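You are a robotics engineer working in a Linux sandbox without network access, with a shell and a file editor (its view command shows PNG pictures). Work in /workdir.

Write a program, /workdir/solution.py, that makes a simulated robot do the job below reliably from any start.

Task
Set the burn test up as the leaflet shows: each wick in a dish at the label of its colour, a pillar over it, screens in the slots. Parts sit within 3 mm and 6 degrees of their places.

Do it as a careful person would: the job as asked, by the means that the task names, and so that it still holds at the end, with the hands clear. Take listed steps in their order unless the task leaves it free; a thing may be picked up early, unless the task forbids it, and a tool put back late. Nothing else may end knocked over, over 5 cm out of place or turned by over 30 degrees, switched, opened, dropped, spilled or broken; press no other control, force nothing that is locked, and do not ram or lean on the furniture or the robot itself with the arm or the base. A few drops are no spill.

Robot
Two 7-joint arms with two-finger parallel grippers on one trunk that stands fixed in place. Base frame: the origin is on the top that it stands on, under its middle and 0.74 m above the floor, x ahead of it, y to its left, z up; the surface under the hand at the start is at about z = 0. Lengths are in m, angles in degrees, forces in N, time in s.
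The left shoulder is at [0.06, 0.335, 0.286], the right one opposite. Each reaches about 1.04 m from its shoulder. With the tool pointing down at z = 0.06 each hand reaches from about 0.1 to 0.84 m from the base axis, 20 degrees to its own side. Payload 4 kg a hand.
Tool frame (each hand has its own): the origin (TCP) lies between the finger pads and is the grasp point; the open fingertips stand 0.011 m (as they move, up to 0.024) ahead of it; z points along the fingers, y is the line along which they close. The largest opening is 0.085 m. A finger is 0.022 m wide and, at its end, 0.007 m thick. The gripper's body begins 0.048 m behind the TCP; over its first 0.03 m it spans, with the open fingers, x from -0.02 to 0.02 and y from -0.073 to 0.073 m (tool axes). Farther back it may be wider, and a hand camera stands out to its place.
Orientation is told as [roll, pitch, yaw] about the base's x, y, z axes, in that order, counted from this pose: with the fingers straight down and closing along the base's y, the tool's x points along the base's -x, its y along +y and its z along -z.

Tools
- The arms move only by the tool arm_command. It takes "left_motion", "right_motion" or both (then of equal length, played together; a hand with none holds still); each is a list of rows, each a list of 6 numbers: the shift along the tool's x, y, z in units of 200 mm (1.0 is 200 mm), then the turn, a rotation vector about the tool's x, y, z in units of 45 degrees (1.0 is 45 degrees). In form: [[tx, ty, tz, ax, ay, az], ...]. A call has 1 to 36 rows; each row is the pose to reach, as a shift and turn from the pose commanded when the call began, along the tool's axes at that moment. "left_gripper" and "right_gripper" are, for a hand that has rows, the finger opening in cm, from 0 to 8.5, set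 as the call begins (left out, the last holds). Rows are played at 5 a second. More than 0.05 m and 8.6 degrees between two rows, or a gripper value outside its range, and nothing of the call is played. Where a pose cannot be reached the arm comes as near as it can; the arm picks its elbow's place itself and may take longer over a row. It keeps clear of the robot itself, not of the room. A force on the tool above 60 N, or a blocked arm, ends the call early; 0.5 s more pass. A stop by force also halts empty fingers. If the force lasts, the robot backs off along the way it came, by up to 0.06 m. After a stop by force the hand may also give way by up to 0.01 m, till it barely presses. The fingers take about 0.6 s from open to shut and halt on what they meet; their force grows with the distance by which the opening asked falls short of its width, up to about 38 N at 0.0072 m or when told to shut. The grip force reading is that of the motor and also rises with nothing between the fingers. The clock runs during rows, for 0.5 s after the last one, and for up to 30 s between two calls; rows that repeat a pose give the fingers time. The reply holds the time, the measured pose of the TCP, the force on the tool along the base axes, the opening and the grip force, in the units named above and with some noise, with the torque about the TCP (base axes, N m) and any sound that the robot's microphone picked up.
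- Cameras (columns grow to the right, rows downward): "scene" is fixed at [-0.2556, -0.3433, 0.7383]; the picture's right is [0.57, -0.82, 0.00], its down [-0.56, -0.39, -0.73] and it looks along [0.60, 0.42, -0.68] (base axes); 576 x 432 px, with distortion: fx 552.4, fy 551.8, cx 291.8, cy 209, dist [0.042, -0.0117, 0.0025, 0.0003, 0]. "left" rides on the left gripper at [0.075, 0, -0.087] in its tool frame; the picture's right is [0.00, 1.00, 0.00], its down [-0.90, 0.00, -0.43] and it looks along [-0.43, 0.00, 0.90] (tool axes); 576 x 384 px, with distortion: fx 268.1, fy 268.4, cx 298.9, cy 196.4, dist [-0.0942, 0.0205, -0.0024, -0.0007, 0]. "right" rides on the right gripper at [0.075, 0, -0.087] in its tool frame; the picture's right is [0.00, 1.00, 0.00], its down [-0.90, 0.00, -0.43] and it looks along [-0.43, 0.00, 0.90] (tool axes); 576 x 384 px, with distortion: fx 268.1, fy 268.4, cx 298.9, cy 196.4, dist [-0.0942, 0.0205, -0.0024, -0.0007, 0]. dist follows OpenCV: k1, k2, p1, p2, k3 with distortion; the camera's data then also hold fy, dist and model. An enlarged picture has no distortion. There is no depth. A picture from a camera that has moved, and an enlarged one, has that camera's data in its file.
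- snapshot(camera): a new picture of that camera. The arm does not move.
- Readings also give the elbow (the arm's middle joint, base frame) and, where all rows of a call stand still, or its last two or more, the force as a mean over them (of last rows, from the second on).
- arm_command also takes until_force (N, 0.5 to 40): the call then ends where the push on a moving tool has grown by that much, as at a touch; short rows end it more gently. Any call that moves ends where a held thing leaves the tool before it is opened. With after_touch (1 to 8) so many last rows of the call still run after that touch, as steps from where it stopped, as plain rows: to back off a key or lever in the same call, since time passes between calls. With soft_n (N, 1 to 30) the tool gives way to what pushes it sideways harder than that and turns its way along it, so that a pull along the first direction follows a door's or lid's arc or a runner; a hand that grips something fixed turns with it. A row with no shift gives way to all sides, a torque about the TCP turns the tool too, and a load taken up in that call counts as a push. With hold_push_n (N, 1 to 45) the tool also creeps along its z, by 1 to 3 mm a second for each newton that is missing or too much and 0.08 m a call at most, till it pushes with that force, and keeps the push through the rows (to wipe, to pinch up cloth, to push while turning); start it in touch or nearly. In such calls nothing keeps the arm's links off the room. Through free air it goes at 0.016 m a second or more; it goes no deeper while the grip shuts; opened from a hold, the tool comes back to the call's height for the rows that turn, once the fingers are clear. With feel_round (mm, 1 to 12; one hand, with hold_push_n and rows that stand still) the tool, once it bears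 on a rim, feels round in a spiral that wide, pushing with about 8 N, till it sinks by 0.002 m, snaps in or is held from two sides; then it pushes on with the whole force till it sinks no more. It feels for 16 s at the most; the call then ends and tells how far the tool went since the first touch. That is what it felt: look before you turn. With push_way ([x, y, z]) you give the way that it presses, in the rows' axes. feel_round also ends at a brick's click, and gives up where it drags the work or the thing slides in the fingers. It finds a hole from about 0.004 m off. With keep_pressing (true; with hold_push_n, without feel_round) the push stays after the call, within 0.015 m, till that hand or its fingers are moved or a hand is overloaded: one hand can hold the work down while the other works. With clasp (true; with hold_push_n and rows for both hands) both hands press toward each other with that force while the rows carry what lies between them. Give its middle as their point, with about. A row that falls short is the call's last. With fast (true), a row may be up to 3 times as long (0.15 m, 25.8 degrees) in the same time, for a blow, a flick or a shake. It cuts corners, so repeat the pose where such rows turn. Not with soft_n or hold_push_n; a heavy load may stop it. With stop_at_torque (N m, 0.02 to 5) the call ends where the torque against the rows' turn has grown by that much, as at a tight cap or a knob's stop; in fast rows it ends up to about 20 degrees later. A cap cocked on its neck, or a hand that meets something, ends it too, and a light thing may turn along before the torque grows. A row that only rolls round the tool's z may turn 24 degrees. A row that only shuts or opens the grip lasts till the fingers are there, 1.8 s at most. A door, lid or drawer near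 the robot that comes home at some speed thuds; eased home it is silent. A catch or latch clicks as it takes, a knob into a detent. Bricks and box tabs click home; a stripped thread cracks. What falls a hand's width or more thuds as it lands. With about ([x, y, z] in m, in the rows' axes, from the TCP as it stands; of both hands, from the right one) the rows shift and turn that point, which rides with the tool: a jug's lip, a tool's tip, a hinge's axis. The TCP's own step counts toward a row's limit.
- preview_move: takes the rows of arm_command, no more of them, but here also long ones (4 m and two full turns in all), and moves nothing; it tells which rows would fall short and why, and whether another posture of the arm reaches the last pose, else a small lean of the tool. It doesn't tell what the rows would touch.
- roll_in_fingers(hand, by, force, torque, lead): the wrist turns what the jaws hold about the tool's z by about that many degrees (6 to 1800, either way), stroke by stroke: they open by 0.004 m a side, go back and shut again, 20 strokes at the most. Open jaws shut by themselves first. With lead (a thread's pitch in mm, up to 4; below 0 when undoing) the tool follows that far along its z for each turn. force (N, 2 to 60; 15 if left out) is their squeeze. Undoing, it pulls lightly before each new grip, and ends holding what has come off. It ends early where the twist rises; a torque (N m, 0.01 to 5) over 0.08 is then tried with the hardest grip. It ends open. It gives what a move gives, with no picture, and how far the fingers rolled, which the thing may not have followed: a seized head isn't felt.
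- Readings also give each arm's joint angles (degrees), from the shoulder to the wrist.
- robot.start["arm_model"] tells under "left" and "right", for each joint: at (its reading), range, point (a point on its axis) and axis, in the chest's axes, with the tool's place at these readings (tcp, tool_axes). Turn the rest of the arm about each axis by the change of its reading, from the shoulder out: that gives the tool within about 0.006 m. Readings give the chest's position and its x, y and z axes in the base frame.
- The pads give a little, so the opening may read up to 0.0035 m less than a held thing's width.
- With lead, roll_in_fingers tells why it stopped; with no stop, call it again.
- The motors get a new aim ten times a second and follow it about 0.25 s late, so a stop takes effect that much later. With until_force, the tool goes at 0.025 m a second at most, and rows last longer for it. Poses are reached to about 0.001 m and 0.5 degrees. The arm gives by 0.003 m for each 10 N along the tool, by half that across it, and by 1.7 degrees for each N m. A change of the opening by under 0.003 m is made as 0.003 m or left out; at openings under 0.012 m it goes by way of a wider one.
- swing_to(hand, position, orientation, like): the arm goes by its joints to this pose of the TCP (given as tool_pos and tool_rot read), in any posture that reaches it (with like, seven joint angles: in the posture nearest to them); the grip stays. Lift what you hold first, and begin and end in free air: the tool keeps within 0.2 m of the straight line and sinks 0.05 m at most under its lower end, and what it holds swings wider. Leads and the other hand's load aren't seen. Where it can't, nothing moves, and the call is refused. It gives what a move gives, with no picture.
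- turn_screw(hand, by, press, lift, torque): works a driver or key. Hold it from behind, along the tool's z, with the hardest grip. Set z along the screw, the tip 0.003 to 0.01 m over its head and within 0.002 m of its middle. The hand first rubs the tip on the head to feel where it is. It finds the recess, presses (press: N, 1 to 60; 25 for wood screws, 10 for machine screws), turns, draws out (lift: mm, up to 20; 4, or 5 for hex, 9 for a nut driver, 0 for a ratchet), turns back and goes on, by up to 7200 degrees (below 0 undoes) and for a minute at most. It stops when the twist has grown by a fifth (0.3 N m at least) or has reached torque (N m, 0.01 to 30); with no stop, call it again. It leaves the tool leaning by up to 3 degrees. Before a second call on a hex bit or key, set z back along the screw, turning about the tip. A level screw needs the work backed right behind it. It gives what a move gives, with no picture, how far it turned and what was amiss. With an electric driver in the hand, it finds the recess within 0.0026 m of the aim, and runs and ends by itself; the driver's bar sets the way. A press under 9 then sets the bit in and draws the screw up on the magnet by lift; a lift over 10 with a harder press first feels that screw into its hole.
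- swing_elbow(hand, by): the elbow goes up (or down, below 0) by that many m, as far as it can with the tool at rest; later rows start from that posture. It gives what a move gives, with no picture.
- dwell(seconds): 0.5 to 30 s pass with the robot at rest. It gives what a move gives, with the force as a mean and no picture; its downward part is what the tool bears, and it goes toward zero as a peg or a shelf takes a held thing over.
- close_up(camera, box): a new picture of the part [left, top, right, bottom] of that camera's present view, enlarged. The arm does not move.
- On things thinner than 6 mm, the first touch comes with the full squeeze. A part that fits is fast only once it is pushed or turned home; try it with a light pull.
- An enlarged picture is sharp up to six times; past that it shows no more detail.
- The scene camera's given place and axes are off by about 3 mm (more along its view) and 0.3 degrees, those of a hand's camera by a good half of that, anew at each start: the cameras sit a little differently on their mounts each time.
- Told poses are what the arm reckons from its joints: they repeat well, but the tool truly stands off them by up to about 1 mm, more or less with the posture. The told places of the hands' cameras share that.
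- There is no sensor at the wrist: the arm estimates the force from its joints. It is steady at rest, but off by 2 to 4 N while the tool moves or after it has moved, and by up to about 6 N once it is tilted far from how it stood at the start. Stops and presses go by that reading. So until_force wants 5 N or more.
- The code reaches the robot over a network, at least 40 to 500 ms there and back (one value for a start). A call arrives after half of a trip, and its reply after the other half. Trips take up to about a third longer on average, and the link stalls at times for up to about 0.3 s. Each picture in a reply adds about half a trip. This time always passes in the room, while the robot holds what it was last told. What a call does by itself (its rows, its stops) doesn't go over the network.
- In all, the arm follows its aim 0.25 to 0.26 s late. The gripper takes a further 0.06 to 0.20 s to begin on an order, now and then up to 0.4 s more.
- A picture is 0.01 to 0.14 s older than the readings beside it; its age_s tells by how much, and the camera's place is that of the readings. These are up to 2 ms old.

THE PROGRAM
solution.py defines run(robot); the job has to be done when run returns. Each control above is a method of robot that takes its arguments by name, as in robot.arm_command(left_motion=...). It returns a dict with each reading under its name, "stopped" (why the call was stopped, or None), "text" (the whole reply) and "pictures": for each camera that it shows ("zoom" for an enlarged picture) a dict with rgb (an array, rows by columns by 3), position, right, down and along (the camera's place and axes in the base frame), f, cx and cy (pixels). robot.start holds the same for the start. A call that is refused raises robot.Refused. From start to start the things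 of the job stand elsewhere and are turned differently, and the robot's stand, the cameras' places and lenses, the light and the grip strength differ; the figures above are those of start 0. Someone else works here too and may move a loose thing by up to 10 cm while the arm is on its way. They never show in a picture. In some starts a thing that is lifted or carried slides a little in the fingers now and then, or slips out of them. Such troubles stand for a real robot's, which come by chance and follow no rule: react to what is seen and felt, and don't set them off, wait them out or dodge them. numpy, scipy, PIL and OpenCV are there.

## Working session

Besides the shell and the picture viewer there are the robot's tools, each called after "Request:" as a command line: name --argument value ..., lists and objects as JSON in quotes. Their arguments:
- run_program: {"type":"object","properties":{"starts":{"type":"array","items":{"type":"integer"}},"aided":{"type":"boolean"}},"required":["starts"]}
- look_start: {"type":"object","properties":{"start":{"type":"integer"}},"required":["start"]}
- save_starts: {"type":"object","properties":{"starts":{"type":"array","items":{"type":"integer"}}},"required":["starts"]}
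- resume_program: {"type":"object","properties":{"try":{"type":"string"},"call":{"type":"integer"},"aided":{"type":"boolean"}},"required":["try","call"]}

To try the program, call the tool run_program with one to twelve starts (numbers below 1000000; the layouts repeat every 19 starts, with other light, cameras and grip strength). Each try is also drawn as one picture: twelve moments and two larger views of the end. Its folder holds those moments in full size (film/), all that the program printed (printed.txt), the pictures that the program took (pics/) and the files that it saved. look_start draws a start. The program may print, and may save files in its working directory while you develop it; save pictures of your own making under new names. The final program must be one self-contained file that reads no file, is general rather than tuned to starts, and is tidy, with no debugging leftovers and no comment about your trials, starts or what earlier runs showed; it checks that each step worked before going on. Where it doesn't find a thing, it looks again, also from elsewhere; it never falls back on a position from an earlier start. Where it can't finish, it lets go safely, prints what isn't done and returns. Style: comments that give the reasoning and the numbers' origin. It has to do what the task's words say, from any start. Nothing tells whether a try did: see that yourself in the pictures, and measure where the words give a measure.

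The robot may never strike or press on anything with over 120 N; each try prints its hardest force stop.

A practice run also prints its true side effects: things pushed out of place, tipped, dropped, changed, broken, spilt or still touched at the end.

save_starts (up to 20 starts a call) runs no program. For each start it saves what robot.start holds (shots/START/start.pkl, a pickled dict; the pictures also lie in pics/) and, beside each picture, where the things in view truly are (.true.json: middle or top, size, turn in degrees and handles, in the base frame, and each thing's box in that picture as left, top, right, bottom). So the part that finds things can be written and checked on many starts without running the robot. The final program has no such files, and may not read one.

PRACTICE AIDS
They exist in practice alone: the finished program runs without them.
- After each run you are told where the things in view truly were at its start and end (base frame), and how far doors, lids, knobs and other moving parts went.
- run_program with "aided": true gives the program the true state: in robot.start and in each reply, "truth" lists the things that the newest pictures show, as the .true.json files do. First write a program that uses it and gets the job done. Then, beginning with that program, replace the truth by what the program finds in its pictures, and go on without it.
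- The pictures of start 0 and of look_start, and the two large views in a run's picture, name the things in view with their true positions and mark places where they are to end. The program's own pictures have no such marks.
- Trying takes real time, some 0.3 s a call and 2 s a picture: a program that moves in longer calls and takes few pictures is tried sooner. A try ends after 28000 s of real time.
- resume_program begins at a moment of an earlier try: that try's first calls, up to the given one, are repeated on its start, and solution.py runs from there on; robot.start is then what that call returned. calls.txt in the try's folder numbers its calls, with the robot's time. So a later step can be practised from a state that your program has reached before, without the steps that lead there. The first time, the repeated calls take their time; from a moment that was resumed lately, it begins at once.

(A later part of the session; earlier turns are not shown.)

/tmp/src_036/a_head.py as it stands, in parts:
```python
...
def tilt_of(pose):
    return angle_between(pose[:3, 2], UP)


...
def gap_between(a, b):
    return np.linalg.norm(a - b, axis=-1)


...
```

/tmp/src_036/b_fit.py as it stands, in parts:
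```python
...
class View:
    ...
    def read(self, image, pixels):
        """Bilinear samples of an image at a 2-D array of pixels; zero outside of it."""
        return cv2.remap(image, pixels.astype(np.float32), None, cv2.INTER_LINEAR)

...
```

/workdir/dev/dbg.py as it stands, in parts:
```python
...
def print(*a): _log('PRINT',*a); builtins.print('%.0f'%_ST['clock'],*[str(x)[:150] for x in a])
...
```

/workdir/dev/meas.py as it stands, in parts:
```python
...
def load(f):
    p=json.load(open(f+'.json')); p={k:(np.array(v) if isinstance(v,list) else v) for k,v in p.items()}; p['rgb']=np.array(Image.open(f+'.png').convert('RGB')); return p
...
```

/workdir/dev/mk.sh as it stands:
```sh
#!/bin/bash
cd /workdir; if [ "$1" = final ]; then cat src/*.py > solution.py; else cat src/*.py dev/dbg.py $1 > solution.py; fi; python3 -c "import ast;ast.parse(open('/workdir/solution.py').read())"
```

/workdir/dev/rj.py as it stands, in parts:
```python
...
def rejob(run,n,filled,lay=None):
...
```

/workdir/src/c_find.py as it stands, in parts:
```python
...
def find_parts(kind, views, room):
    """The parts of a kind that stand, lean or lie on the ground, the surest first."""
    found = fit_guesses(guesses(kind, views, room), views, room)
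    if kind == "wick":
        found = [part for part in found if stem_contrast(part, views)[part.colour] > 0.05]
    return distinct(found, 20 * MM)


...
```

```bash
cd /workdir; cat src/g_job.py
```

```text
# ---------------------------------------------------------------------------------------------
# The job
# ---------------------------------------------------------------------------------------------
# Where the hands take their survey pictures, above all things.
SURVEY_HEIGHT = 0.32
SWEEPS = {"left": [(0.44, 0.48), (0.44, 0.30), (0.33, 0.26), (0.22, 0.30), (0.22, 0.48), (0.33, 0.52)],
          "right": [(0.44, -0.16), (0.44, 0.02), (0.33, 0.08), (0.22, 0.04), (0.22, -0.14), (0.33, -0.18)]}
TOUCH = 7  # N; the force reading is off by up to 4 N while the arm moves
# How far short of its seat a part may be let go. A dish has only 0.6 mm of play, but one that rests
# on the recess's rim, 9 mm up, tips in when it is free. A wick that misses its seat stays 3 mm up,
# a screen that misses its slot 15 mm.
SHORT = {"dish": 10 * MM, "wick": 1.3 * MM, "pillar": 3.5 * MM, "screen": 10 * MM}
# Where the tries to seat a part aim: picture and arm together are off by up to about 1.5 mm.
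AIMS = np.array([(0, 0, 0), (0.5, 0.6, 0), (-0.5, -0.6, 0), (-1, 0.6, 0), (1, -0.6, 0), (0, 1.3, 0), (0, -1.3, 0)]) * MM
# The seats themselves keep a part within the task's 3 mm and 6 degrees: the loosest, a slot, lets a
# screen lean by 3.6 degrees, which moves its middle by 2.4 mm, and the pictures add up to 1.5 mm.
# A part that has missed its seat stands over 3 mm too high or leans by 6 degrees or more.
MOST_ASIDE, MOST_UP, MOST_TILT = 4 * MM, 3 * MM, 5
MOST_TROUBLES, MOST_MOVES = 14, 35


def box_round(part, margin):
    points = HULLS[part.kind]
    return place(part.pose, corners(points.min(axis=0) - margin, points.max(axis=0) + margin))


def sits(part, goal):
    """Whether a part is at its place; a screen may face either way."""
    off = part.middle - goal.middle
    turned = angle_between(part.pose[:3, 0], goal.pose[:3, 0]) if part.kind == "screen" else 0
    return (part.name == goal.name and np.hypot(*off[:2]) < MOST_ASIDE and abs(off[2]) < MOST_UP
            and max(tilt_of(part.pose), min(turned, 180 - turned)) < MOST_TILT)


class Job:
    def __init__(self, robot):
        self.robot, self.arms = robot, [Arm(robot, hand) for hand in HANDS]
        self.room, self.slabs, self.outline = None, {}, None
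        # Seats are parts in the slab's frame, in the order of the leaflet.
        self.seats, self.filled, self.loose = [], set(), []
        self.misses = []  # where a part was looked or reached for in vain
        self.surveys = self.moves = 0

    # What is known
    def on_slab(self, seat, slab=None):
        return Part(seat.kind, (self.slabs["left"] if slab is None else slab) @ seat.pose, seat.colour)

    def open_seats(self, kind=None):
        return [seat for seat in self.seats if seat not in self.filled and kind in (None, seat.kind)]

    def stack_of(self, seat):
        """The seats of dish, wick and pillar at one label."""
        return [other for other in self.seats if other.pose[0, 3] == seat.pose[0, 3]]

    def space(self, arm, without=None, other_at=None):
        """The room for an arm, with the other hand at that pose or else parked."""
        parts = [part for part in self.loose if part is not without] + [self.on_slab(seat) for seat in self.filled]
        other = self.other(arm)
        return Space(self.room, arm, other.spheres(other.park if other_at is None else other_at), parts)

    def spaces(self, without):
        return [self.space(arm, without) for arm in self.arms]

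    def other(self, arm):
        return self.arms[arm is self.arms[0]]

    def travel(self, arm, goal):
        """Takes an open hand to a pose."""
        route = self.space(arm, other_at=self.other(arm).tool).route(goal)
        if not route:
            raise Trouble(f"the {arm.hand} arm finds no free way")
        start, end, like = route
        if start[2, 3] > arm.aim[2, 3]:
            arm.move([start])
        arm.swing(end, like)
        if end[2, 3] > goal[2, 3]:
            arm.move([goal])

    def make_way_for(self, arm):
        other = self.other(arm)
        if not other.parked:
            self.travel(other, other.park)

    # Looking
    def sweep(self, arm):
        """Wide pictures of the arm's half of the table; each new survey looks from other sides."""
        heading, views = (0, 40, -40)[self.surveys % 3], []
        poses = [upright_tool((x, y, SURVEY_HEIGHT), heading) for x, y in SWEEPS[arm.hand]]
        arm.follow([raised(arm.aim, SURVEY_HEIGHT)], **{f"{arm.hand}_gripper": 100 * OPEN})
        arm.swing(poses[0], arm.posture(poses[0]))
        for pose in poses:
            arm.follow([pose])
            views.append(arm.look())
        arm.follow([arm.park])
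        return views

    def circle(self, arm, point):
        """Takes the hand to three sides of a point, above all parts. Yields a wide picture from each."""
        for heading in (80, 0, -80):
            pose = upright_tool((*point[:2], SWING_HEIGHTS[0]), heading)
            if self.space(arm).route(pose):
                self.make_way_for(arm)
                self.travel(arm, pose)
                yield arm.look()

    def survey(self):
        """Finds the slab and the loose parts, and looks whether the others are still in their places."""
        views = [view for arm in sorted(self.arms, key=lambda arm: arm.parked) for view in self.sweep(arm)]
        self.surveys += 1
        self.locate_slab(views)
        self.gather(views)
        for seat in self.open_seats():
            for part in [part for part in self.loose if sits(part, self.on_slab(seat))]:
                self.loose.remove(part)
                self.filled.add(seat)
                if seat.kind == "pillar":  # it hides its dish and all but the tip of its wick
                    self.filled.update(self.stack_of(seat))
        if self.exposed() and not self.inspect(self.exposed()):
            self.gather(views)
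        for part in list(self.loose):
            if may_be_reversed(part) and lies(part.pose):
                self.tell_ends(part)

    def locate_slab(self, views):
        """Finds the slab, reads its labels, and calibrates each hand's camera on it."""
        found = find_slab(views)
        if not found:
            raise Trouble("the slab is not in sight")
        slab, labels = found
        if not self.seats:
            self.room, self.outline = Room(views, slab, map(Arm.column, self.arms)), slab_outline(labels)
            self.seats = [Part(kind, pose_of((x, RECESS_Y, SEATED[kind])), colour if kind == "wick" else "")
                          for kind in ("dish", "wick", "pillar") for x, colour in zip(RECESS_X, labels)]
            self.seats += [Part("screen", pose_of((x, SLOT_Y, SEATED["screen"]), about("z", 90))) for x in SLOT_X]
        ends = np.outer([-1, 1], [SLAB_HALF[0], 0, 0])
        if not self.slabs or gap_between(place(slab, ends), place(self.slabs["left"], ends)).max() > 4 * MM:
            self.slabs = dict.fromkeys(HANDS, slab)
            for arm in self.arms:
                own = [view for view in views if view.hand == arm.hand] + list(self.circle(arm, slab[:3, 3]))
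                self.slabs[arm.hand] = calibrate(own, self.outline, slab)

    def gather(self, views):
        """Finds a loose part for each open seat. What was twice sought in vain at its spot comes last."""
        def doubts(part):
            return sum(gap_between(miss, part.middle) < 20 * MM for miss in self.misses) // 2

        def chosen(found, seats):
            wanted, parts = [seat.colour for seat in seats], []
            for part in sorted(found, key=doubts):
                known = [other for other in placed + parts if other.kind == part.kind and other.colour == part.colour]
                if part.colour in wanted and all(gap_between(other.middle, part.middle) > 15 * MM for other in known):
                    wanted.remove(part.colour)
                    parts.append(part)
            return parts

        self.loose, placed = [], [self.on_slab(seat) for seat in self.filled]
        for kind in HALF:
            seats = self.open_seats(kind)
            found = find_parts(kind, views, self.room) if seats else []
            parts = chosen(found, seats)
            if len(parts) < len(seats) or any(map(doubts, parts)):
                parts = chosen(found + find_strays(kind, views, self.room), seats)
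            self.loose += parts
        self.room.furnish(self.slabs["left"], self.loose)
        self.loose = [self.room.rested(part) for part in self.loose]

    def tell_ends(self, part):
        """Looks at one end of a lying pillar or dish from about 45 degrees, to see which end it is."""
        heading = np.degrees(np.arctan2(part.pose[1, 2], part.pose[0, 2]))
        poses = [upright_tool(part.middle + about("z", way) @ [0.14, 0, 0.12], way)
                 for way in heading + np.array([0, 30, -30, 180, 150, 210])]
        for space, pose in sorted(itertools.product(map(self.space, self.arms), poses),
                                  key=lambda option: option[0].cost(option[1], hand_boxes(OPEN, OPEN))):
            if space.route(pose):
                self.make_way_for(space.arm)
                self.travel(space.arm, pose)
                part.pose = self.sighted(part, space.arm.look(box_round(part, 8 * MM))).pose
                return

    def slab_in(self, views, *held):
        """The slab as one hand sees it just now. Only its part in the pictures is exact."""
        known = self.slabs[views[0].hand]
        hidden_by = [place(part.pose, HULLS[part.kind]) for part in (*held, *map(self.on_slab, self.filled))]
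        slab, edges = fit(self.outline, known, views, (1.5, 1.5, 0.3, 0, 0, 0.3), known[:3, 3], hidden_by=hidden_by)
        if score_of(edges) < 0.3:
            raise Trouble("the slab is not where it was")
        return slab

    def sighted(self, part, view):
        """The part as a close picture shows it. What rests flat has a known height and tilt."""
        flat = tilt_of(part.pose) < 1 or lies(part.pose)
        seen, score = refit(part, [view], (3, 3, 0.7, 0.7, 0.7, 2) if flat else (3, 3, 2, 2, 2, 2))
        if score < SEEN_FREE:
            seen, score = refit(seen, [view], (6, 6, 3, 3, 3, 5))
        if score < SEEN_FREE:
            self.misses.append(part.middle)
            raise Trouble(f"the {part.name} is not where it was")
        return right_way_round(seen, view) if may_be_reversed(seen) else seen

    def exposed(self):
        """The filled seats but for those whose dish or wick a pillar hides, and holds."""
        pillars = [part for part in self.loose + [self.on_slab(seat) for seat in self.filled] if part.kind == "pillar"]
        return [seat for seat in self.seats if seat in self.filled and not (seat.kind in ("dish", "wick") and any(
            gap_between(self.on_slab(seat).middle[:2], pillar.middle[:2]) < 10 * MM for pillar in pillars))]

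    def close_look(self, arm, seat):
        """A picture of a seat's part, without what the parts on the camera's side of it hide."""
        view = arm.look(box_round(self.on_slab(seat), 8 * MM))
        eye = place(inverse(self.slabs["left"]), view.camera[:3, 3])
        for other in self.filled:
            if (other.pose[0, 3] - seat.pose[0, 3]) * (eye[0] - other.pose[0, 3]) > 0:
                view.cover(view.clear, box_round(self.on_slab(other), 4 * MM))
        return view

    def inspect(self, seats, first=None):
        """Looks at filled seats from several sides, as one picture hardly shows a lean toward the
        camera. A part that is askew becomes loose again. Returns whether none is missing."""
        middle = np.mean([self.on_slab(seat).middle for seat in seats], axis=0)
        # An arm reaches best at about 0.4 m from its shoulder.
        arms = sorted(self.arms, key=lambda arm: abs(gap_between(arm.model_points[0], middle) - 0.4))
        for arm in [first, self.other(first)] if first else arms:
            shots = [[wide] + [self.close_look(arm, seat) for seat in seats] for wide in self.circle(arm, middle)]
            if len(shots) >= 2:
                break
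        else:
            raise Trouble("there is no free way to look at the slab")
        wides, *closes = zip(*shots)
        slab, all_there = self.slab_in(wides), True
        for seat, views in zip(seats, closes):
            goal = self.on_slab(seat, slab)
            pose, edges = fit(outline_of(goal), goal.pose, views, (2, 2, 2, 5, 5, 1), goal.pose[:3, 3])
            if seat.kind == "screen" and tilt_of(pose) > MOST_TILT:  # it may lean further than one search goes
                pose, edges = fit(outline_of(goal), pose, views, (2, 2, 2, 5, 5, 1), pose[:3, 3])
            seen, there = Part(goal.kind, pose, goal.colour), bool(score_of(edges) > SEEN_PARTLY)
            if there and seat.kind == "pillar":
                seen = right_way_round(seen, views[0])
            if not (there and sits(seen, goal)):
                print(f"A {seat.name} is {'askew' if there else 'not at its place'}.")
                self.filled.remove(seat)
                self.loose += [seen] * there
                all_there &= there
            elif seat.kind == "pillar" and lacks_wick(seen, views):
                print("A pillar has no wick in it.")
                self.filled -= {other for other in self.stack_of(seat) if other.kind != "dish"}
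                self.loose.append(seen)
                all_there = False
        return all_there

    # Handling
    def take(self, plan, seen):
        """Grips the part where it has just been seen."""
        arm, grip = plan.arm, plan.grip
        plan.source = seen.pose @ inverse(plan.part.pose) @ plan.source
        grasp = grasp_of(self.room, plan.part, plan.source, plan.lean)
        plan.grasp = plan.grasp if grasp is None else grasp
        pick = plan.source @ plan.grasp
        arm.move([backed(pick)], **{f"{arm.hand}_gripper": 100 * grip.wide})
        if plan.part.fallen or lies(seen.pose) and seen.kind == "wick":
            # It may lie only 3 mm high, and the arm's height is only good to 1 mm: feel for the ground,
            # down to 3 mm under the part. Next to cloth the plan has kept the pads a few mm too high.
            # Then rise by 0.5 mm, and by as much as the fingertips advance when they close.
            advance = tip_of(grip.width) - tip_of(grip.wide)
            pads, under = place(pick, box_points(grip.boxes[TIPS])), place(seen.pose, HULLS[seen.kind])[:, 2].min()
            way = np.clip(pads[..., 2].min() - under, FLOOR, 8 * MM) + 3 * MM + advance
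            arm.move([shifted(pick, 2 * MM * UP)], step=0.005, until_force=TOUCH + 3)
            arm.follow([shifted(pick, -way * UP)], step=0.6 * MM, until_force=TOUCH)
            arm.move([shifted(pick, (arm.tool[2, 3] - pick[2, 3] + 0.5 * MM + advance) * UP)])
        else:
            arm.move([pick], step=0.005, until_force=TOUCH + 3)
        plan.grasp = inverse(plan.source) @ arm.tool
        arm.grip(grip.shut)
        if not self.holds(plan):
            self.misses.append(seen.middle)
            raise Trouble(f"the fingers missed the {seen.name}")

    @staticmethod
    def holds(plan):
        """Empty fingers reach the opening asked; the pads give by up to 3.5 mm."""
        return plan.grip.shut + 1.2 * MM < plan.arm.gap < plan.grip.width + 2.5 * MM

    def measure(self, plan, target):
        """Updates the grasp from a picture of the held part over its seat, and returns the target
        as that picture shows it."""
        arm = plan.arm
        held = Part(plan.part.kind, arm.tool @ inverse(plan.grasp), plan.part.colour)
        round_seat = target[:3, 3] + corners((-0.05, -0.05, 0.01), (0.05, 0.05, 0.01))
        view = arm.look(np.vstack([box_round(held, 5 * MM), round_seat]))
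        held.pose = view.tool @ inverse(plan.grasp)
        held, score = in_fingers(held, view)
        if not self.holds(plan) or score < SEEN_PARTLY:
            raise Trouble(f"the {held.name} is not in the fingers as it was")
        plan.grasp = inverse(held.pose) @ view.tool
        return self.slab_in([view], held) @ inverse(self.slabs["left"]) @ plan.target

    def lower(self, plan, target):
        """Lets the part down by touch, to 2 mm past the target. Returns how high it stays over that."""
        arm = plan.arm
        way = (arm.tool @ inverse(plan.grasp))[2, 3] - target[2, 3] + 2 * MM
        arm.follow([shifted(arm.aim, -way * UP)], step=max(way / 35, 1.5 * MM), until_force=TOUCH)
        return (arm.tool @ inverse(plan.grasp))[2, 3] - target[2, 3]

    def hook_in(self, plan, target):
        """The slot has no chamfer and less play than the arm strays by. So one corner goes in first,
        6 mm deep. It is slid 1.5 mm further than the slot's end lets it (about 4 N), and the screen is
        stood up about it, guided by the walls. Returns whether all that went freely."""
        if self.lower(plan, corner_first(target, 4 * MM)) > 0.5 * MM:
            return False
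        way = [corner_first(target, 6 * MM, -2 * MM, lean) for lean in (12, 9, 6, 3, 0)]
        return not plan.arm.follow(way @ plan.grasp, step=2 * MM, until_force=2 * TOUCH)

    def seat(self, plan):
        """Brings the held part from over its seat into it. Each new try aims a little to one side."""
        arm, kind, target = plan.arm, plan.part.kind, plan.target
        for aim in AIMS:
            for _ in range(2):
                target = self.measure(plan, target) @ pose_of(aim)
                arm.move([poised(kind, target) @ plan.grasp], until_force=2 * TOUCH)
            if (kind != "screen" or self.hook_in(plan, target)) and self.lower(plan, target) < SHORT[kind]:
                return
            arm.move([raised(arm.aim, (poised(kind, target) @ plan.grasp)[2, 3] + 5 * MM)])
        raise Trouble(f"the {plan.part.name} does not go in")

    def put_back(self, plan):
        """Takes a held part back along its way and sets it down where it came from, or below that."""
        arm = plan.arm
        self.make_way_for(arm)
        nearest = np.argmin([gap_between(pose[:2, 3], arm.tool[:2, 3]) for pose in plan.carry])
        arm.follow([*plan.carry[nearest::-1], shifted(plan.source, 20 * MM * UP) @ plan.grasp], until_force=TOUCH + 8)
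        over_ground = self.room.clearance(place(plan.source, HULLS[plan.part.kind])).min()
        self.lower(plan, shifted(plan.source, -max(over_ground, 0) * UP))

    def release(self, plan, back=HOVER):
        """Opens at rest, draws back along the fingers, and opens wide to clear the camera's view."""
        plan.arm.grip(plan.grip.wide)
        plan.arm.follow([backed(plan.arm.aim, back)], step=0.015)
        plan.arm.grip(OPEN)

    def transfer(self, plan, seats, giver=None):
        """Takes a part from where it lies, or from the hand that follows the plan giver, to its goal:
        one of the seats, a station or the other hand. Then looks how it ended up."""
        arm, seat = plan.arm, seats.get(plan.goal)
        if not giver:
            self.make_way_for(arm)
        self.travel(arm, backed(plan.source @ plan.grasp))
        seen = self.sighted(plan.part, arm.look(box_round(plan.part, 8 * MM)))
        if angle_between(seen.pose[:3, 2], plan.part.pose[:3, 2]) > 15:
            if giver:
                raise Trouble("the screen has turned in the fingers")
            plan.part.pose = seen.pose  # the next step plans anew
            return
        try:
            self.take(plan, seen)
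            if giver:
                self.release(giver, WITHDRAWN)
                self.make_way_for(arm)
            # The arm follows late and would cut the corner, so it waits two rows at the top of the lift.
            arm.move(plan.carry[:1] * 2 + plan.carry, step=0.025, turn=6)
            if plan.onward:
                arm.move([plan.target @ plan.grasp])
                self.loose[self.loose.index(plan.part)] = plan.goal
                self.transfer(plan.onward, seats, plan)
                return
            if seat:
                self.seat(plan)
            else:
                arm.move([shifted(plan.target, 12 * MM * UP) @ plan.grasp])
                self.lower(plan, plan.target)
        except (Trouble, self.robot.Refused):
            arm.failed_grips.append((plan.lean, seen.middle))
            if self.holds(plan):
                self.put_back(plan)
            if arm.gap < OPEN - 2 * MM:
                self.release(plan)
            raise
        self.release(plan)
        self.loose.remove(plan.part)
        if seat:
            self.filled.add(seat)
            if not self.inspect([seat], arm):
                raise Trouble("a part is missing")
        else:
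            put = Part(plan.goal.kind, plan.target, plan.goal.colour)
            self.loose.append(self.room.rested(self.sighted(put, arm.look(box_round(put, 15 * MM)))))

    def step(self):
        """Moves one part of the kind that is due. What has fallen on the slab and may hide or pin
        a part that comes before it is cleared away first."""
        kind = self.open_seats()[0].kind
        for part in self.loose:
            if np.all(np.abs(place(inverse(self.slabs["left"]), part.middle)[:2]) < SLAB_HALF):
                if part.fallen:
                    kind = part.kind
                elif part.kind == "pillar" or part.kind == "wick" and kind == "dish":
                    plan = aside_plan(self.spaces, part)
                    if plan:
                        self.transfer(plan, {})
                        return self.survey()
        seats = {self.on_slab(seat): seat for seat in self.open_seats(kind)}
        parts = [part for part in self.loose if part.kind == kind]
        if not parts:
            raise Trouble(f"a {self.open_seats(kind)[0].name} is not in sight")
        plan = next_plan(self.spaces, parts, list(seats))
        if not plan:
            self.misses += [part.middle for part in parts]
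            for arm in self.arms:  # with nothing else left, they are worth another try
                arm.failed_grips.clear()
            raise Trouble(f"there is no free way to move a {kind}")
        return self.transfer(plan, seats)

    def work(self):
        self.survey()
        while self.open_seats() and self.moves < MOST_MOVES:
            self.moves += 1
            self.step()
            if not self.open_seats():
                self.inspect(self.exposed())


def run(robot):
    job = Job(robot)
    for _ in range(MOST_TROUBLES):
        try:
            job.work()
            break
        except (Trouble, robot.Refused) as trouble:
            print(f"Trouble: {trouble}")
    for arm in job.arms:
        arm.follow([raised(arm.aim, SURVEY_HEIGHT)])
    if job.seats and not job.open_seats():
        print("The burn test is set up.")
    else:
        print("Not done:", ", ".join(seat.name for seat in job.open_seats()) or "all of it")
```

```bash
cd /workdir; cat dev/rj.py dev/tv.py dev/dbg.py; ls runs/038_start152 runs/038_start152/film
```

```text
# rebuild a Job from a run
exec(open('/workdir/dev/tv.py').read())
class FR: Refused=RuntimeError
def rejob(run,n,filled,lay=None):
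    s=int(run.split('start')[1])%19
    r=FR(); r.start=pickle.load(open(f'/workdir/shots/{s}/start.pkl','rb')); job=Job(r)
    for a in job.arms: a.tool=a.aim=a.park; a.joints=a.posture(a.park)
    V=looks(run,True); st=pickle.load(open(f'/workdir/runs/{run}/state{n}.pkl','rb')); st1=pickle.load(open(sorted(__import__('glob').glob(f'/workdir/runs/{run}/state?.pkl'))[0],'rb'))
    sw=[v for v in V if v.s['tag']=='sweep']; job.sweeps=[sw[i:i+12] for i in range(0,len(sw),12)]; job.V=V
    job.slabs=st['slabs']; job.room=Room(sw[:12],st1['slabs']['left'],[a.column() for a in job.arms]); job.outline=slab_outline(LAB)
    job.room.furnish(job.slabs['left'],[Part(*p) for p in st1['loose']])
    job.loose=[Part(*p) for p in st['loose']]; job.room.furnish(job.slabs['left'],job.loose)
    job.seats=[Part(kind,pose_of((x,RECESS_Y,SEATED[kind])),c if kind=='wick' else '') for kind in ('dish','wick','pillar') for x,c in zip(RECESS_X,LAB)]
    job.seats+=[Part('screen',pose_of((x,SLOT_Y,SEATED['screen']),about('z',90))) for x in SLOT_X]
    job.filled={job.seats[i] for i in filled}
    return job
def plan(job,kind):
    goals=[job.on_slab(s) for s in job.open_seats(kind)]; parts=[p for p in job.loose if p.kind==kind]
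    sp=lambda part:[job.space(a,part) for a in job.arms]
    return sp,parts,goals
# offline helpers on top of src
import glob,time,sys
exec(open('/workdir/dev/meas.py').read())
for f in sorted(glob.glob('/workdir/src/[a-g]_*.py')): exec(compile(open(f).read(),f,'exec'))
def toolpose(v): return pose_of(v['pos'],Rotation.from_euler('xyz',v['rot'],degrees=True).as_matrix()@TOOL_DOWN)
def mkviews(d,mounts=None):
    mounts=mounts or {h:np.eye(4) for h in HANDS}; out=[]
    for v in d['views']:
        w=View(v['pic'],v['hand'],toolpose(v),v['gap'],mounts[v['hand']]); w.tag=v['tag']; w.rgb=v['pic']['rgb']; w.truth=v.get('truth'); w.gap=v['gap']; out.append(w)
    return out,mounts
def trueslab(T):
    t=[t for t in T if 'slab' in t['name']][0]; return pose_of([*t['centre'][:2],0],about('z',t['yaw']))
def yaw(P): return np.degrees(np.arctan2(P[1,0],P[0,0]))
def draw(view,outline,pose,im=None,k=1,hidden_by=()):
    im=cv2.resize(view.rgb,None,fx=k,fy=k,interpolation=cv2.INTER_CUBIC) if im is None else im
    e=find_edges(outline,pose,view,0,hidden_by)
    if len(e.points):
        for p,s in zip(view.project(e.points)[0],e.support()): cv2.circle(im,tuple(np.rint(((p+0.5)*k-0.5)*8).astype(int)),8,(0,255,255) if s>0.5 else (255,0,255),-1,cv2.LINE_AA,3)
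    return im
LAB=('red','green','blue')
def calib(s):
    d=survey(s); V,M=mkviews(d); S=trueslab(d['truth']); P={}
    for h in HANDS: P[h]=calibrate([v for v in V if v.hand==h and v.tag in('cal','wide')],slab_outline(LAB),S)
    return d,V,M,P
KIND={'drip dish':'dish','wick':'wick','pillar':'pillar','draught':'screen'}
def trueparts(T):
    out=[]
    for t in T:
        for k,kind in KIND.items():
            if k in t['name']:
                R=about('z',t['yaw']) if kind=='screen' else np.eye(3)
                p=Part(kind,pose_of(np.array(t['centre'])-UP*HEIGHT[kind]/2,R),t['name'].split()[0] if kind=='wick' else ''); p.t=t; out.append(p)
    return out
def crop(view,outline,pose,size=400,pad=1.25,hidden_by=()):
    s=outline(place(inverse(pose),view.camera[:3,3])); uv=view.project(place(pose,s[:,:3]))[0]
    c=(uv.min(0)+uv.max(0))/2; r=max((uv.max(0)-uv.min(0)).max()/2*pad,20); k=size/2/r
    A=np.array([[k,0,size/2-k*c[0]],[0,k,size/2-k*c[1]]]); im=cv2.warpAffine(view.rgb,A,(size,size),flags=cv2.INTER_CUBIC)
    e=find_edges(outline,pose,view,0,hidden_by)
    if len(e.points):
        for p,s in zip(view.project(e.points)[0],e.support()): cv2.circle(im,tuple(np.rint((A[:,:2]@p+A[:,2])*8).astype(int)),9,(0,255,255) if s>0.5 else (255,0,255),-1,cv2.LINE_AA,3)
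    return im
def looks(run,only=False):
    L=pickle.load(open(f'/workdir/runs/{run}/looks.pkl','rb')); out=[]
    for i,s in enumerate(L):
        if only and s['tag']!='sweep': continue
        p=s['pic']; p['rgb']=cv2.imdecode(p.pop('png'),1); v=View(p,s['hand'],s['tool'],s['gap'],s['mount']); v.rgb=p['rgb']; v.s=s; v.id=i; v.gap=s['gap']; out.append(v)
    return out
def show(v,k=1,which=3):
    im=cv2.resize(v.rgb,None,fx=k,fy=k,interpolation=cv2.INTER_CUBIC)
    for f in v.s['fits']: draw(v,outline_of(Part(f[0],f[which],f[1])),f[which],im,k)
    if 'slab' in v.s: draw(v,slab_outline(LAB),v.s['slab'],im,k)
    return lab(im,'%d'%v.id)


# ======================= development logging (not part of the solution) =======================
import pickle, time, traceback, builtins
np.set_printoptions(suppress=True, linewidth=200, precision=1)
_LOG=[]; _SHOTS=[]; _ST={'clock':0,'truth':None,'job':None,'tag':''}
def _log(*a): _LOG.append('%6.1f '%_ST['clock']+' '.join(str(x) for x in a))
def _flush():
    open('log.txt','w').write('\n'.join(_LOG)+'\n'); pickle.dump(_SHOTS,open('looks.pkl','wb'))
def _mm(v): return (np.asarray(v)*1000).round(1)
class _Robot:
    def __init__(s,r): s.r=r; s.start=r.start; s.Refused=r.Refused; s.n=0
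    def __getattr__(s,k):
        f=getattr(s.r,k)
        def g(**kw):
            s.n+=1
            try: rep=f(**kw)
            except s.r.Refused as e: _log('REFUSED',k,e); raise
            _ST['clock']=rep.get('clock',_ST['clock']); _ST['rep']=rep
            if 'truth' in rep and rep.get('pictures'): _ST['truth']=rep['truth']
            if k=='close_up': _ST['pic']=rep['pictures']['zoom']
            if rep.get('stopped') and 'as much as was asked' not in rep['stopped']: _log('  STOPPED',rep['stopped'][:200])
            t=rep.get('text','')
            for w in ('thud','sound','click','crack'):
                if w in t and k!='close_up': i=t.index(w); _log('  TEXT',t[max(0,i-60):i+80].replace('\n',' ')); break
            return rep
        return g
def _true(part):
    key={'dish':'drip dish','wick':part.colour+' test wick','pillar':'pillar','screen':'draught'}[part.kind]
    c=[t for t in _ST['truth'] or [] if key in t['name']]
    if not c: return ''
    t=min(c,key=lambda t:gap_between(np.array(t['centre']),part.middle))
    return 'err %s tilt %.1f/%s'%(_mm(part.middle-t['centre']),tilt_of(part.pose),t['tilt'])+(' yaw %.1f/%s'%(np.degrees(np.arctan2(part.pose[1,0],part.pose[0,0])),t['yaw']) if part.kind=='screen' else '')
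def _wrap(cls,name,after=None,before=None):
    f=getattr(cls,name)
    def g(self,*a,**k):
        if before: before(self,*a,**k)
        r=f(self,*a,**k)
        if after: after(r,self,*a,**k)
        return r
    setattr(cls,name,g)
def _fol(r,arm,goals,**k):
    goals=list(goals)
    rep=_ST['rep']; e=_mm(arm.tool[:3,3]-goals[-1][:3,3])
    if _ST['tag']!='sweep': _log('   mv#%d'%arm.robot.n,arm.hand[0],_mm(arm.tool[:3,3]),'e',e,'%.1fdeg'%turn_between(arm.tool,goals[-1]),'F',np.array(rep[arm.hand+'_contact_force']),'gap %.1f'%(arm.gap*1000),'q',arm.joints.round().astype(int),'TOUCH' if r and 'asked' in r else r or '')
_wrap(Arm,'follow',_fol)
_wrap(Arm,'swing',lambda r,arm,pose,like:_log('   swing#%d'%arm.robot.n,arm.hand[0],_mm(pose[:3,3]),'dq %.0f'%np.abs(arm.joints-like).max()))
def _look(v,arm,*a):
    p=dict(_ST['pic']); p['png']=cv2.imencode('.jpg',p.pop('rgb'),[cv2.IMWRITE_JPEG_QUALITY,96])[1]; v.id=len(_SHOTS)
    _SHOTS.append(dict(pic=p,hand=arm.hand,tool=v.tool,gap=arm.gap,mount=arm.mount.copy(),truth=_ST['truth'],tag=_ST['tag'],fits=[]))
_wrap(Arm,'look',_look)
_refit=refit
def refit(part,views,spread,*a,**k):
    r=_refit(part,views,spread,*a,**k)
    if _ST['tag'] not in('sweep','find') and not _ST.get('quiet'):
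        _log('  fit v%d'%views[0].id,part.name,'%.2f'%r[1],'moved',_mm(r[0].middle-part.middle),'%.1fdeg'%turn_between(r[0].pose,part.pose),_true(r[0]))
        for v in views: _SHOTS[v.id]['fits'].append((part.kind,part.colour,part.pose.copy(),r[0].pose.copy(),spread,a))
    return r
_in_fingers=in_fingers
def in_fingers(part,view):
    _ST['quiet']=1; r=_in_fingers(part,view); _ST['quiet']=0
    _log('  fit v%d'%view.id,part.name,'%.2f'%r[1],'moved',_mm(r[0].middle-part.middle),'%.1fdeg'%turn_between(r[0].pose,part.pose),_true(r[0]),'HELD')
    _SHOTS[view.id]['fits'].append((part.kind,part.colour,part.pose.copy(),r[0].pose.copy(),None,None)); return r
_find_parts=find_parts
def find_parts(*a):
    _ST['tag']='find'; r=_find_parts(*a); _ST['tag']=''; return r
_find_strays=find_strays
def find_strays(*a):
    _ST['tag']='find'; r=_find_strays(*a); _ST['tag']=''; _log('  strays',a[0],[(_mm(p.middle).round().tolist(),round(tilt_of(p.pose))) for p in r]); return r
_fit=fit
def fit(outline,pose,views,*a,**k):
    r=_fit(outline,pose,views,*a,**k)
    if _ST['job'] and outline is _ST['job'].outline:
        _log('  slab v%d %.2f n%d'%(views[0].id,score_of(r[1]),len(r[1].points)),_mm(r[0][:3,3]-pose[:3,3]),'%.2fdeg'%turn_between(r[0],pose))
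        for v in views: _SHOTS[v.id]['slab']=r[0]
    elif _ST['tag']=='check':
        g=_ST['g']=_ST['seats'].pop(0) if tilt_of(pose)<0.5 else _ST['g']; p=Part(g.kind,r[0],g.colour); q=Part(g.kind,pose,g.colour)
        _log('  fit v%d'%views[0].id,p.name,'%.2f'%score_of(r[1]),'moved',_mm(p.middle-q.middle),'%.1fdeg'%turn_between(p.pose,pose),_true(p),'CHECK n%d'%len(views))
        for v in views: _SHOTS[v.id]['fits'].append((p.kind,p.colour,pose.copy(),r[0].copy(),a[0],a[1:]))
    return r
def _tag(t): return lambda *a,**k:_ST.update(tag=t)
_wrap(Job,'sweep',_tag(''),_tag('sweep'))
def _surv(r,job):
    _ST['job']=job; _log('SURVEY',[(p.name,_mm(p.middle).round().tolist(),round(tilt_of(p.pose))) for p in job.loose]); _flush()
    pickle.dump(dict(slabs=job.slabs,mounts={a.hand:a.mount for a in job.arms},loose=[(p.kind,p.pose,p.colour) for p in job.loose]),open('state%d.pkl'%job.surveys,'wb'))
_wrap(Job,'survey',_surv)
_wrap(Job,'gather',lambda r,job,*a:(_ST.update(job=job),_log('GATHER',[(p.name,_mm(p.middle).round().tolist(),round(tilt_of(p.pose))) for p in job.loose])))
def _tr(job,plan,seats,*a): seat=seats.get(plan.goal); _ST['tag']=plan.part.name; _log('PLAN',plan.part.name,plan.arm.hand,'lean',plan.lean,'tilt %.0f cost %.1f'%(tilt_of(plan.source),plan.cost),_mm(plan.part.middle),'->',_mm(plan.goal.middle),'' if seat else 'STATION'); _flush()
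_wrap(Job,'transfer',None,_tr)
_wrap(Job,'lower',lambda r,*a,**k:_log('  lower -> %.1f'%(r*1000)))
_wrap(Job,'inspect',lambda *a:_ST.update(tag=''),lambda job,seats,*a:(_log('INSPECT',[s.name for s in seats]),_ST.update(tag='check',seats=[job.on_slab(s) for s in seats])))
def print(*a): _log('PRINT',*a); builtins.print('%.0f'%_ST['clock'],*[str(x)[:150] for x in a])
_run=run
def run(robot):
    if 'left' not in robot.start.get('pictures',{}):
        robot.start['pictures']={h:robot.snapshot(camera=h)['pictures'][h] for h in HANDS}
    try: _run(_Robot(robot))
    except BaseException: _log(traceback.format_exc()); raise
    finally: _flush()
runs/038_start152:
calls.txt
film
film.png
log.txt
looks.pkl
pics
printed.txt
solution.py
state1.pkl

runs/038_start152/film:
00_0s.png
01_34s.png
02_71s.png
03_120s.png
04_153s.png
05_199s.png
06_265s.png
07_335s.png
08_417s.png
09_528s.png
10_692s.png
11_849s.png
```

```bash
cd /workdir; cat > /tmp/chk_e6.py <<'E'
exec(open('/workdir/dev/rj.py').read())
for run in sys.argv[1:]:
    job=rejob(run,1,[])
    st=pickle.load(open(f'/workdir/runs/{run}/state1.pkl','rb'))
    V=job.sweeps[0]
    for v in V: v.mount=st['mounts'][v.hand]
    t=time.time(); F=find_parts('screen',V,job.room); dt=time.time()-t
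    old=[p for p in job.loose if p.kind=='screen']
    out=[]
    for p in F[:3]:
        o=min(old,key=lambda o:gap_between(o.middle,p.middle))
        out.append('d%.1f tilt %.1f/%.1f'%(gap_between(o.middle,p.middle)*1000,tilt_of(p.pose),tilt_of(o.pose)))
    print(run,len(F),out,'%.1fs'%dt,flush=True)
E
R=$(ls runs | grep -E '^(038|033)_'); n=$(echo $R | wc -w); (python3 /tmp/chk_e6.py $(echo $R | cut -d' ' -f1-12) > /tmp/e6a.txt 2>&1 &) ; timeout 550 python3 /tmp/chk_e6.py $(echo $R | cut -d' ' -f13-) > /tmp/e6b.txt 2>&1; sleep 10; cat /tmp/e6a.txt /tmp/e6b.txt
```

```text
033_start101 2 ['d0.1 tilt 1.6/1.6', 'd0.4 tilt 1.1/1.5'] 2.3s
033_start105 2 ['d0.0 tilt 1.6/1.6', 'd0.0 tilt 1.5/1.5'] 2.3s
033_start107 2 ['d0.2 tilt 1.5/1.7', 'd0.2 tilt 1.8/2.0'] 2.3s
033_start108 3 ['d0.1 tilt 1.6/1.6', 'd0.1 tilt 1.7/1.7', 'd20.6 tilt 8.6/1.6'] 2.2s
033_start110 2 ['d0.0 tilt 1.7/1.7', 'd0.0 tilt 1.5/1.5'] 2.1s
033_start112 2 ['d0.1 tilt 2.0/2.1', 'd0.2 tilt 1.4/1.5'] 2.1s
033_start113 2 ['d0.4 tilt 2.0/1.5', 'd0.5 tilt 2.4/2.9'] 2.3s
033_start95 2 ['d0.0 tilt 2.0/2.0', 'd0.1 tilt 2.7/2.7'] 2.3s
033_start96 2 ['d0.0 tilt 1.7/1.7', 'd0.1 tilt 2.1/2.1'] 2.2s
033_start97 2 ['d0.1 tilt 1.5/1.5', 'd0.1 tilt 2.5/2.4'] 2.4s
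033_start98 2 ['d0.2 tilt 1.1/1.3', 'd0.2 tilt 0.9/1.0'] 1.9s
033_start99 2 ['d0.3 tilt 1.7/1.9', 'd0.1 tilt 2.0/1.9'] 2.5s
038_start152 2 ['d0.0 tilt 1.7/1.7', 'd0.1 tilt 2.4/2.4'] 2.2s
038_start154 2 ['d0.4 tilt 1.8/1.4', 'd2.6 tilt 2.5/1.5'] 2.2s
038_start155 2 ['d0.0 tilt 1.2/1.2', 'd0.0 tilt 1.0/1.0'] 2.2s
038_start156 2 ['d0.1 tilt 1.6/1.5', 'd0.1 tilt 1.6/1.7'] 2.3s
038_start158 2 ['d0.0 tilt 1.8/1.8', 'd0.1 tilt 1.6/1.5'] 2.3s
038_start162 2 ['d0.0 tilt 1.5/1.5', 'd0.0 tilt 1.7/1.7'] 2.0s
038_start164 2 ['d0.0 tilt 2.0/1.9', 'd0.2 tilt 1.9/1.6'] 2.2s
038_start165 2 ['d0.2 tilt 1.7/1.6', 'd0.2 tilt 1.5/1.7'] 2.3s
038_start166 2 ['d0.2 tilt 1.9/1.7', 'd0.0 tilt 1.7/1.7'] 2.4s
038_start167 2 ['d0.2 tilt 1.6/1.7', 'd0.1 tilt 1.9/1.9'] 2.3s
038_start168 2 ['d0.0 tilt 1.6/1.5', 'd0.0 tilt 1.4/1.4'] 2.1s
038_start170 2 ['d0.1 tilt 1.8/1.8', 'd0.1 tilt 2.2/2.2'] 2.1s
```

```bash
cd /workdir; dev/mk.sh final; cp -r src /tmp/src_final1; wc solution.py; awk 'length>120' solution.py | wc -l; grep -nE "pickle|open\(|truth|TODO|debug|start [0-9]|_log|import " solution.py; python3 -m pyflakes solution.py 2>&1 | head; python3 - <<'E'
import ast,re
s=open('/workdir/solution.py').read(); t=ast.parse(s)
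names=set()
for n in t.body:
    if isinstance(n,(ast.FunctionDef,ast.ClassDef)): names.add(n.name)
    if isinstance(n,ast.ClassDef):
        names|={m.name for m in n.body if isinstance(m,ast.FunctionDef)}
    if isinstance(n,ast.Assign):
        for x in n.targets:
            names|={y.id for y in ast.walk(x) if isinstance(y,ast.Name)}
print([n for n in names if len(re.findall(r'\b'+n+r'\b',s))<2])
E
ls runs | sed 's/.*start//' | sort -n | uniq | tr '\n' ' '; ls shots | sort -n | tr '\n' ' '
```

```text
  1937  13199 100885 solution.py
0
13:import itertools
14:from dataclasses import dataclass
16:import cv2
17:import numpy as np
18:from scipy import ndimage
19:from scipy.spatial.distance import cdist
20:from scipy.spatial.transform import Rotation
python3.13: No module named pyflakes
['run']
0 1 2 3 4 5 6 7 8 9 10 11 12 13 14 15 16 17 18 19 20 21 22 23 24 25 27 28 29 30 31 32 33 34 35 36 39 41 42 43 45 46 47 48 49 50 52 57 58 59 60 61 62 63 64 65 66 67 68 69 70 71 72 73 74 75 76 77 80 86 88 89 90 91 92 93 94 95 96 97 98 99 101 105 107 108 110 112 113 115 124 126 127 131 152 154 155 156 158 162 164 165 166 167 168 170 0 1 2 3 4 5 6 7 8 9 10 11 12 13 14 15 16 17 18 
```

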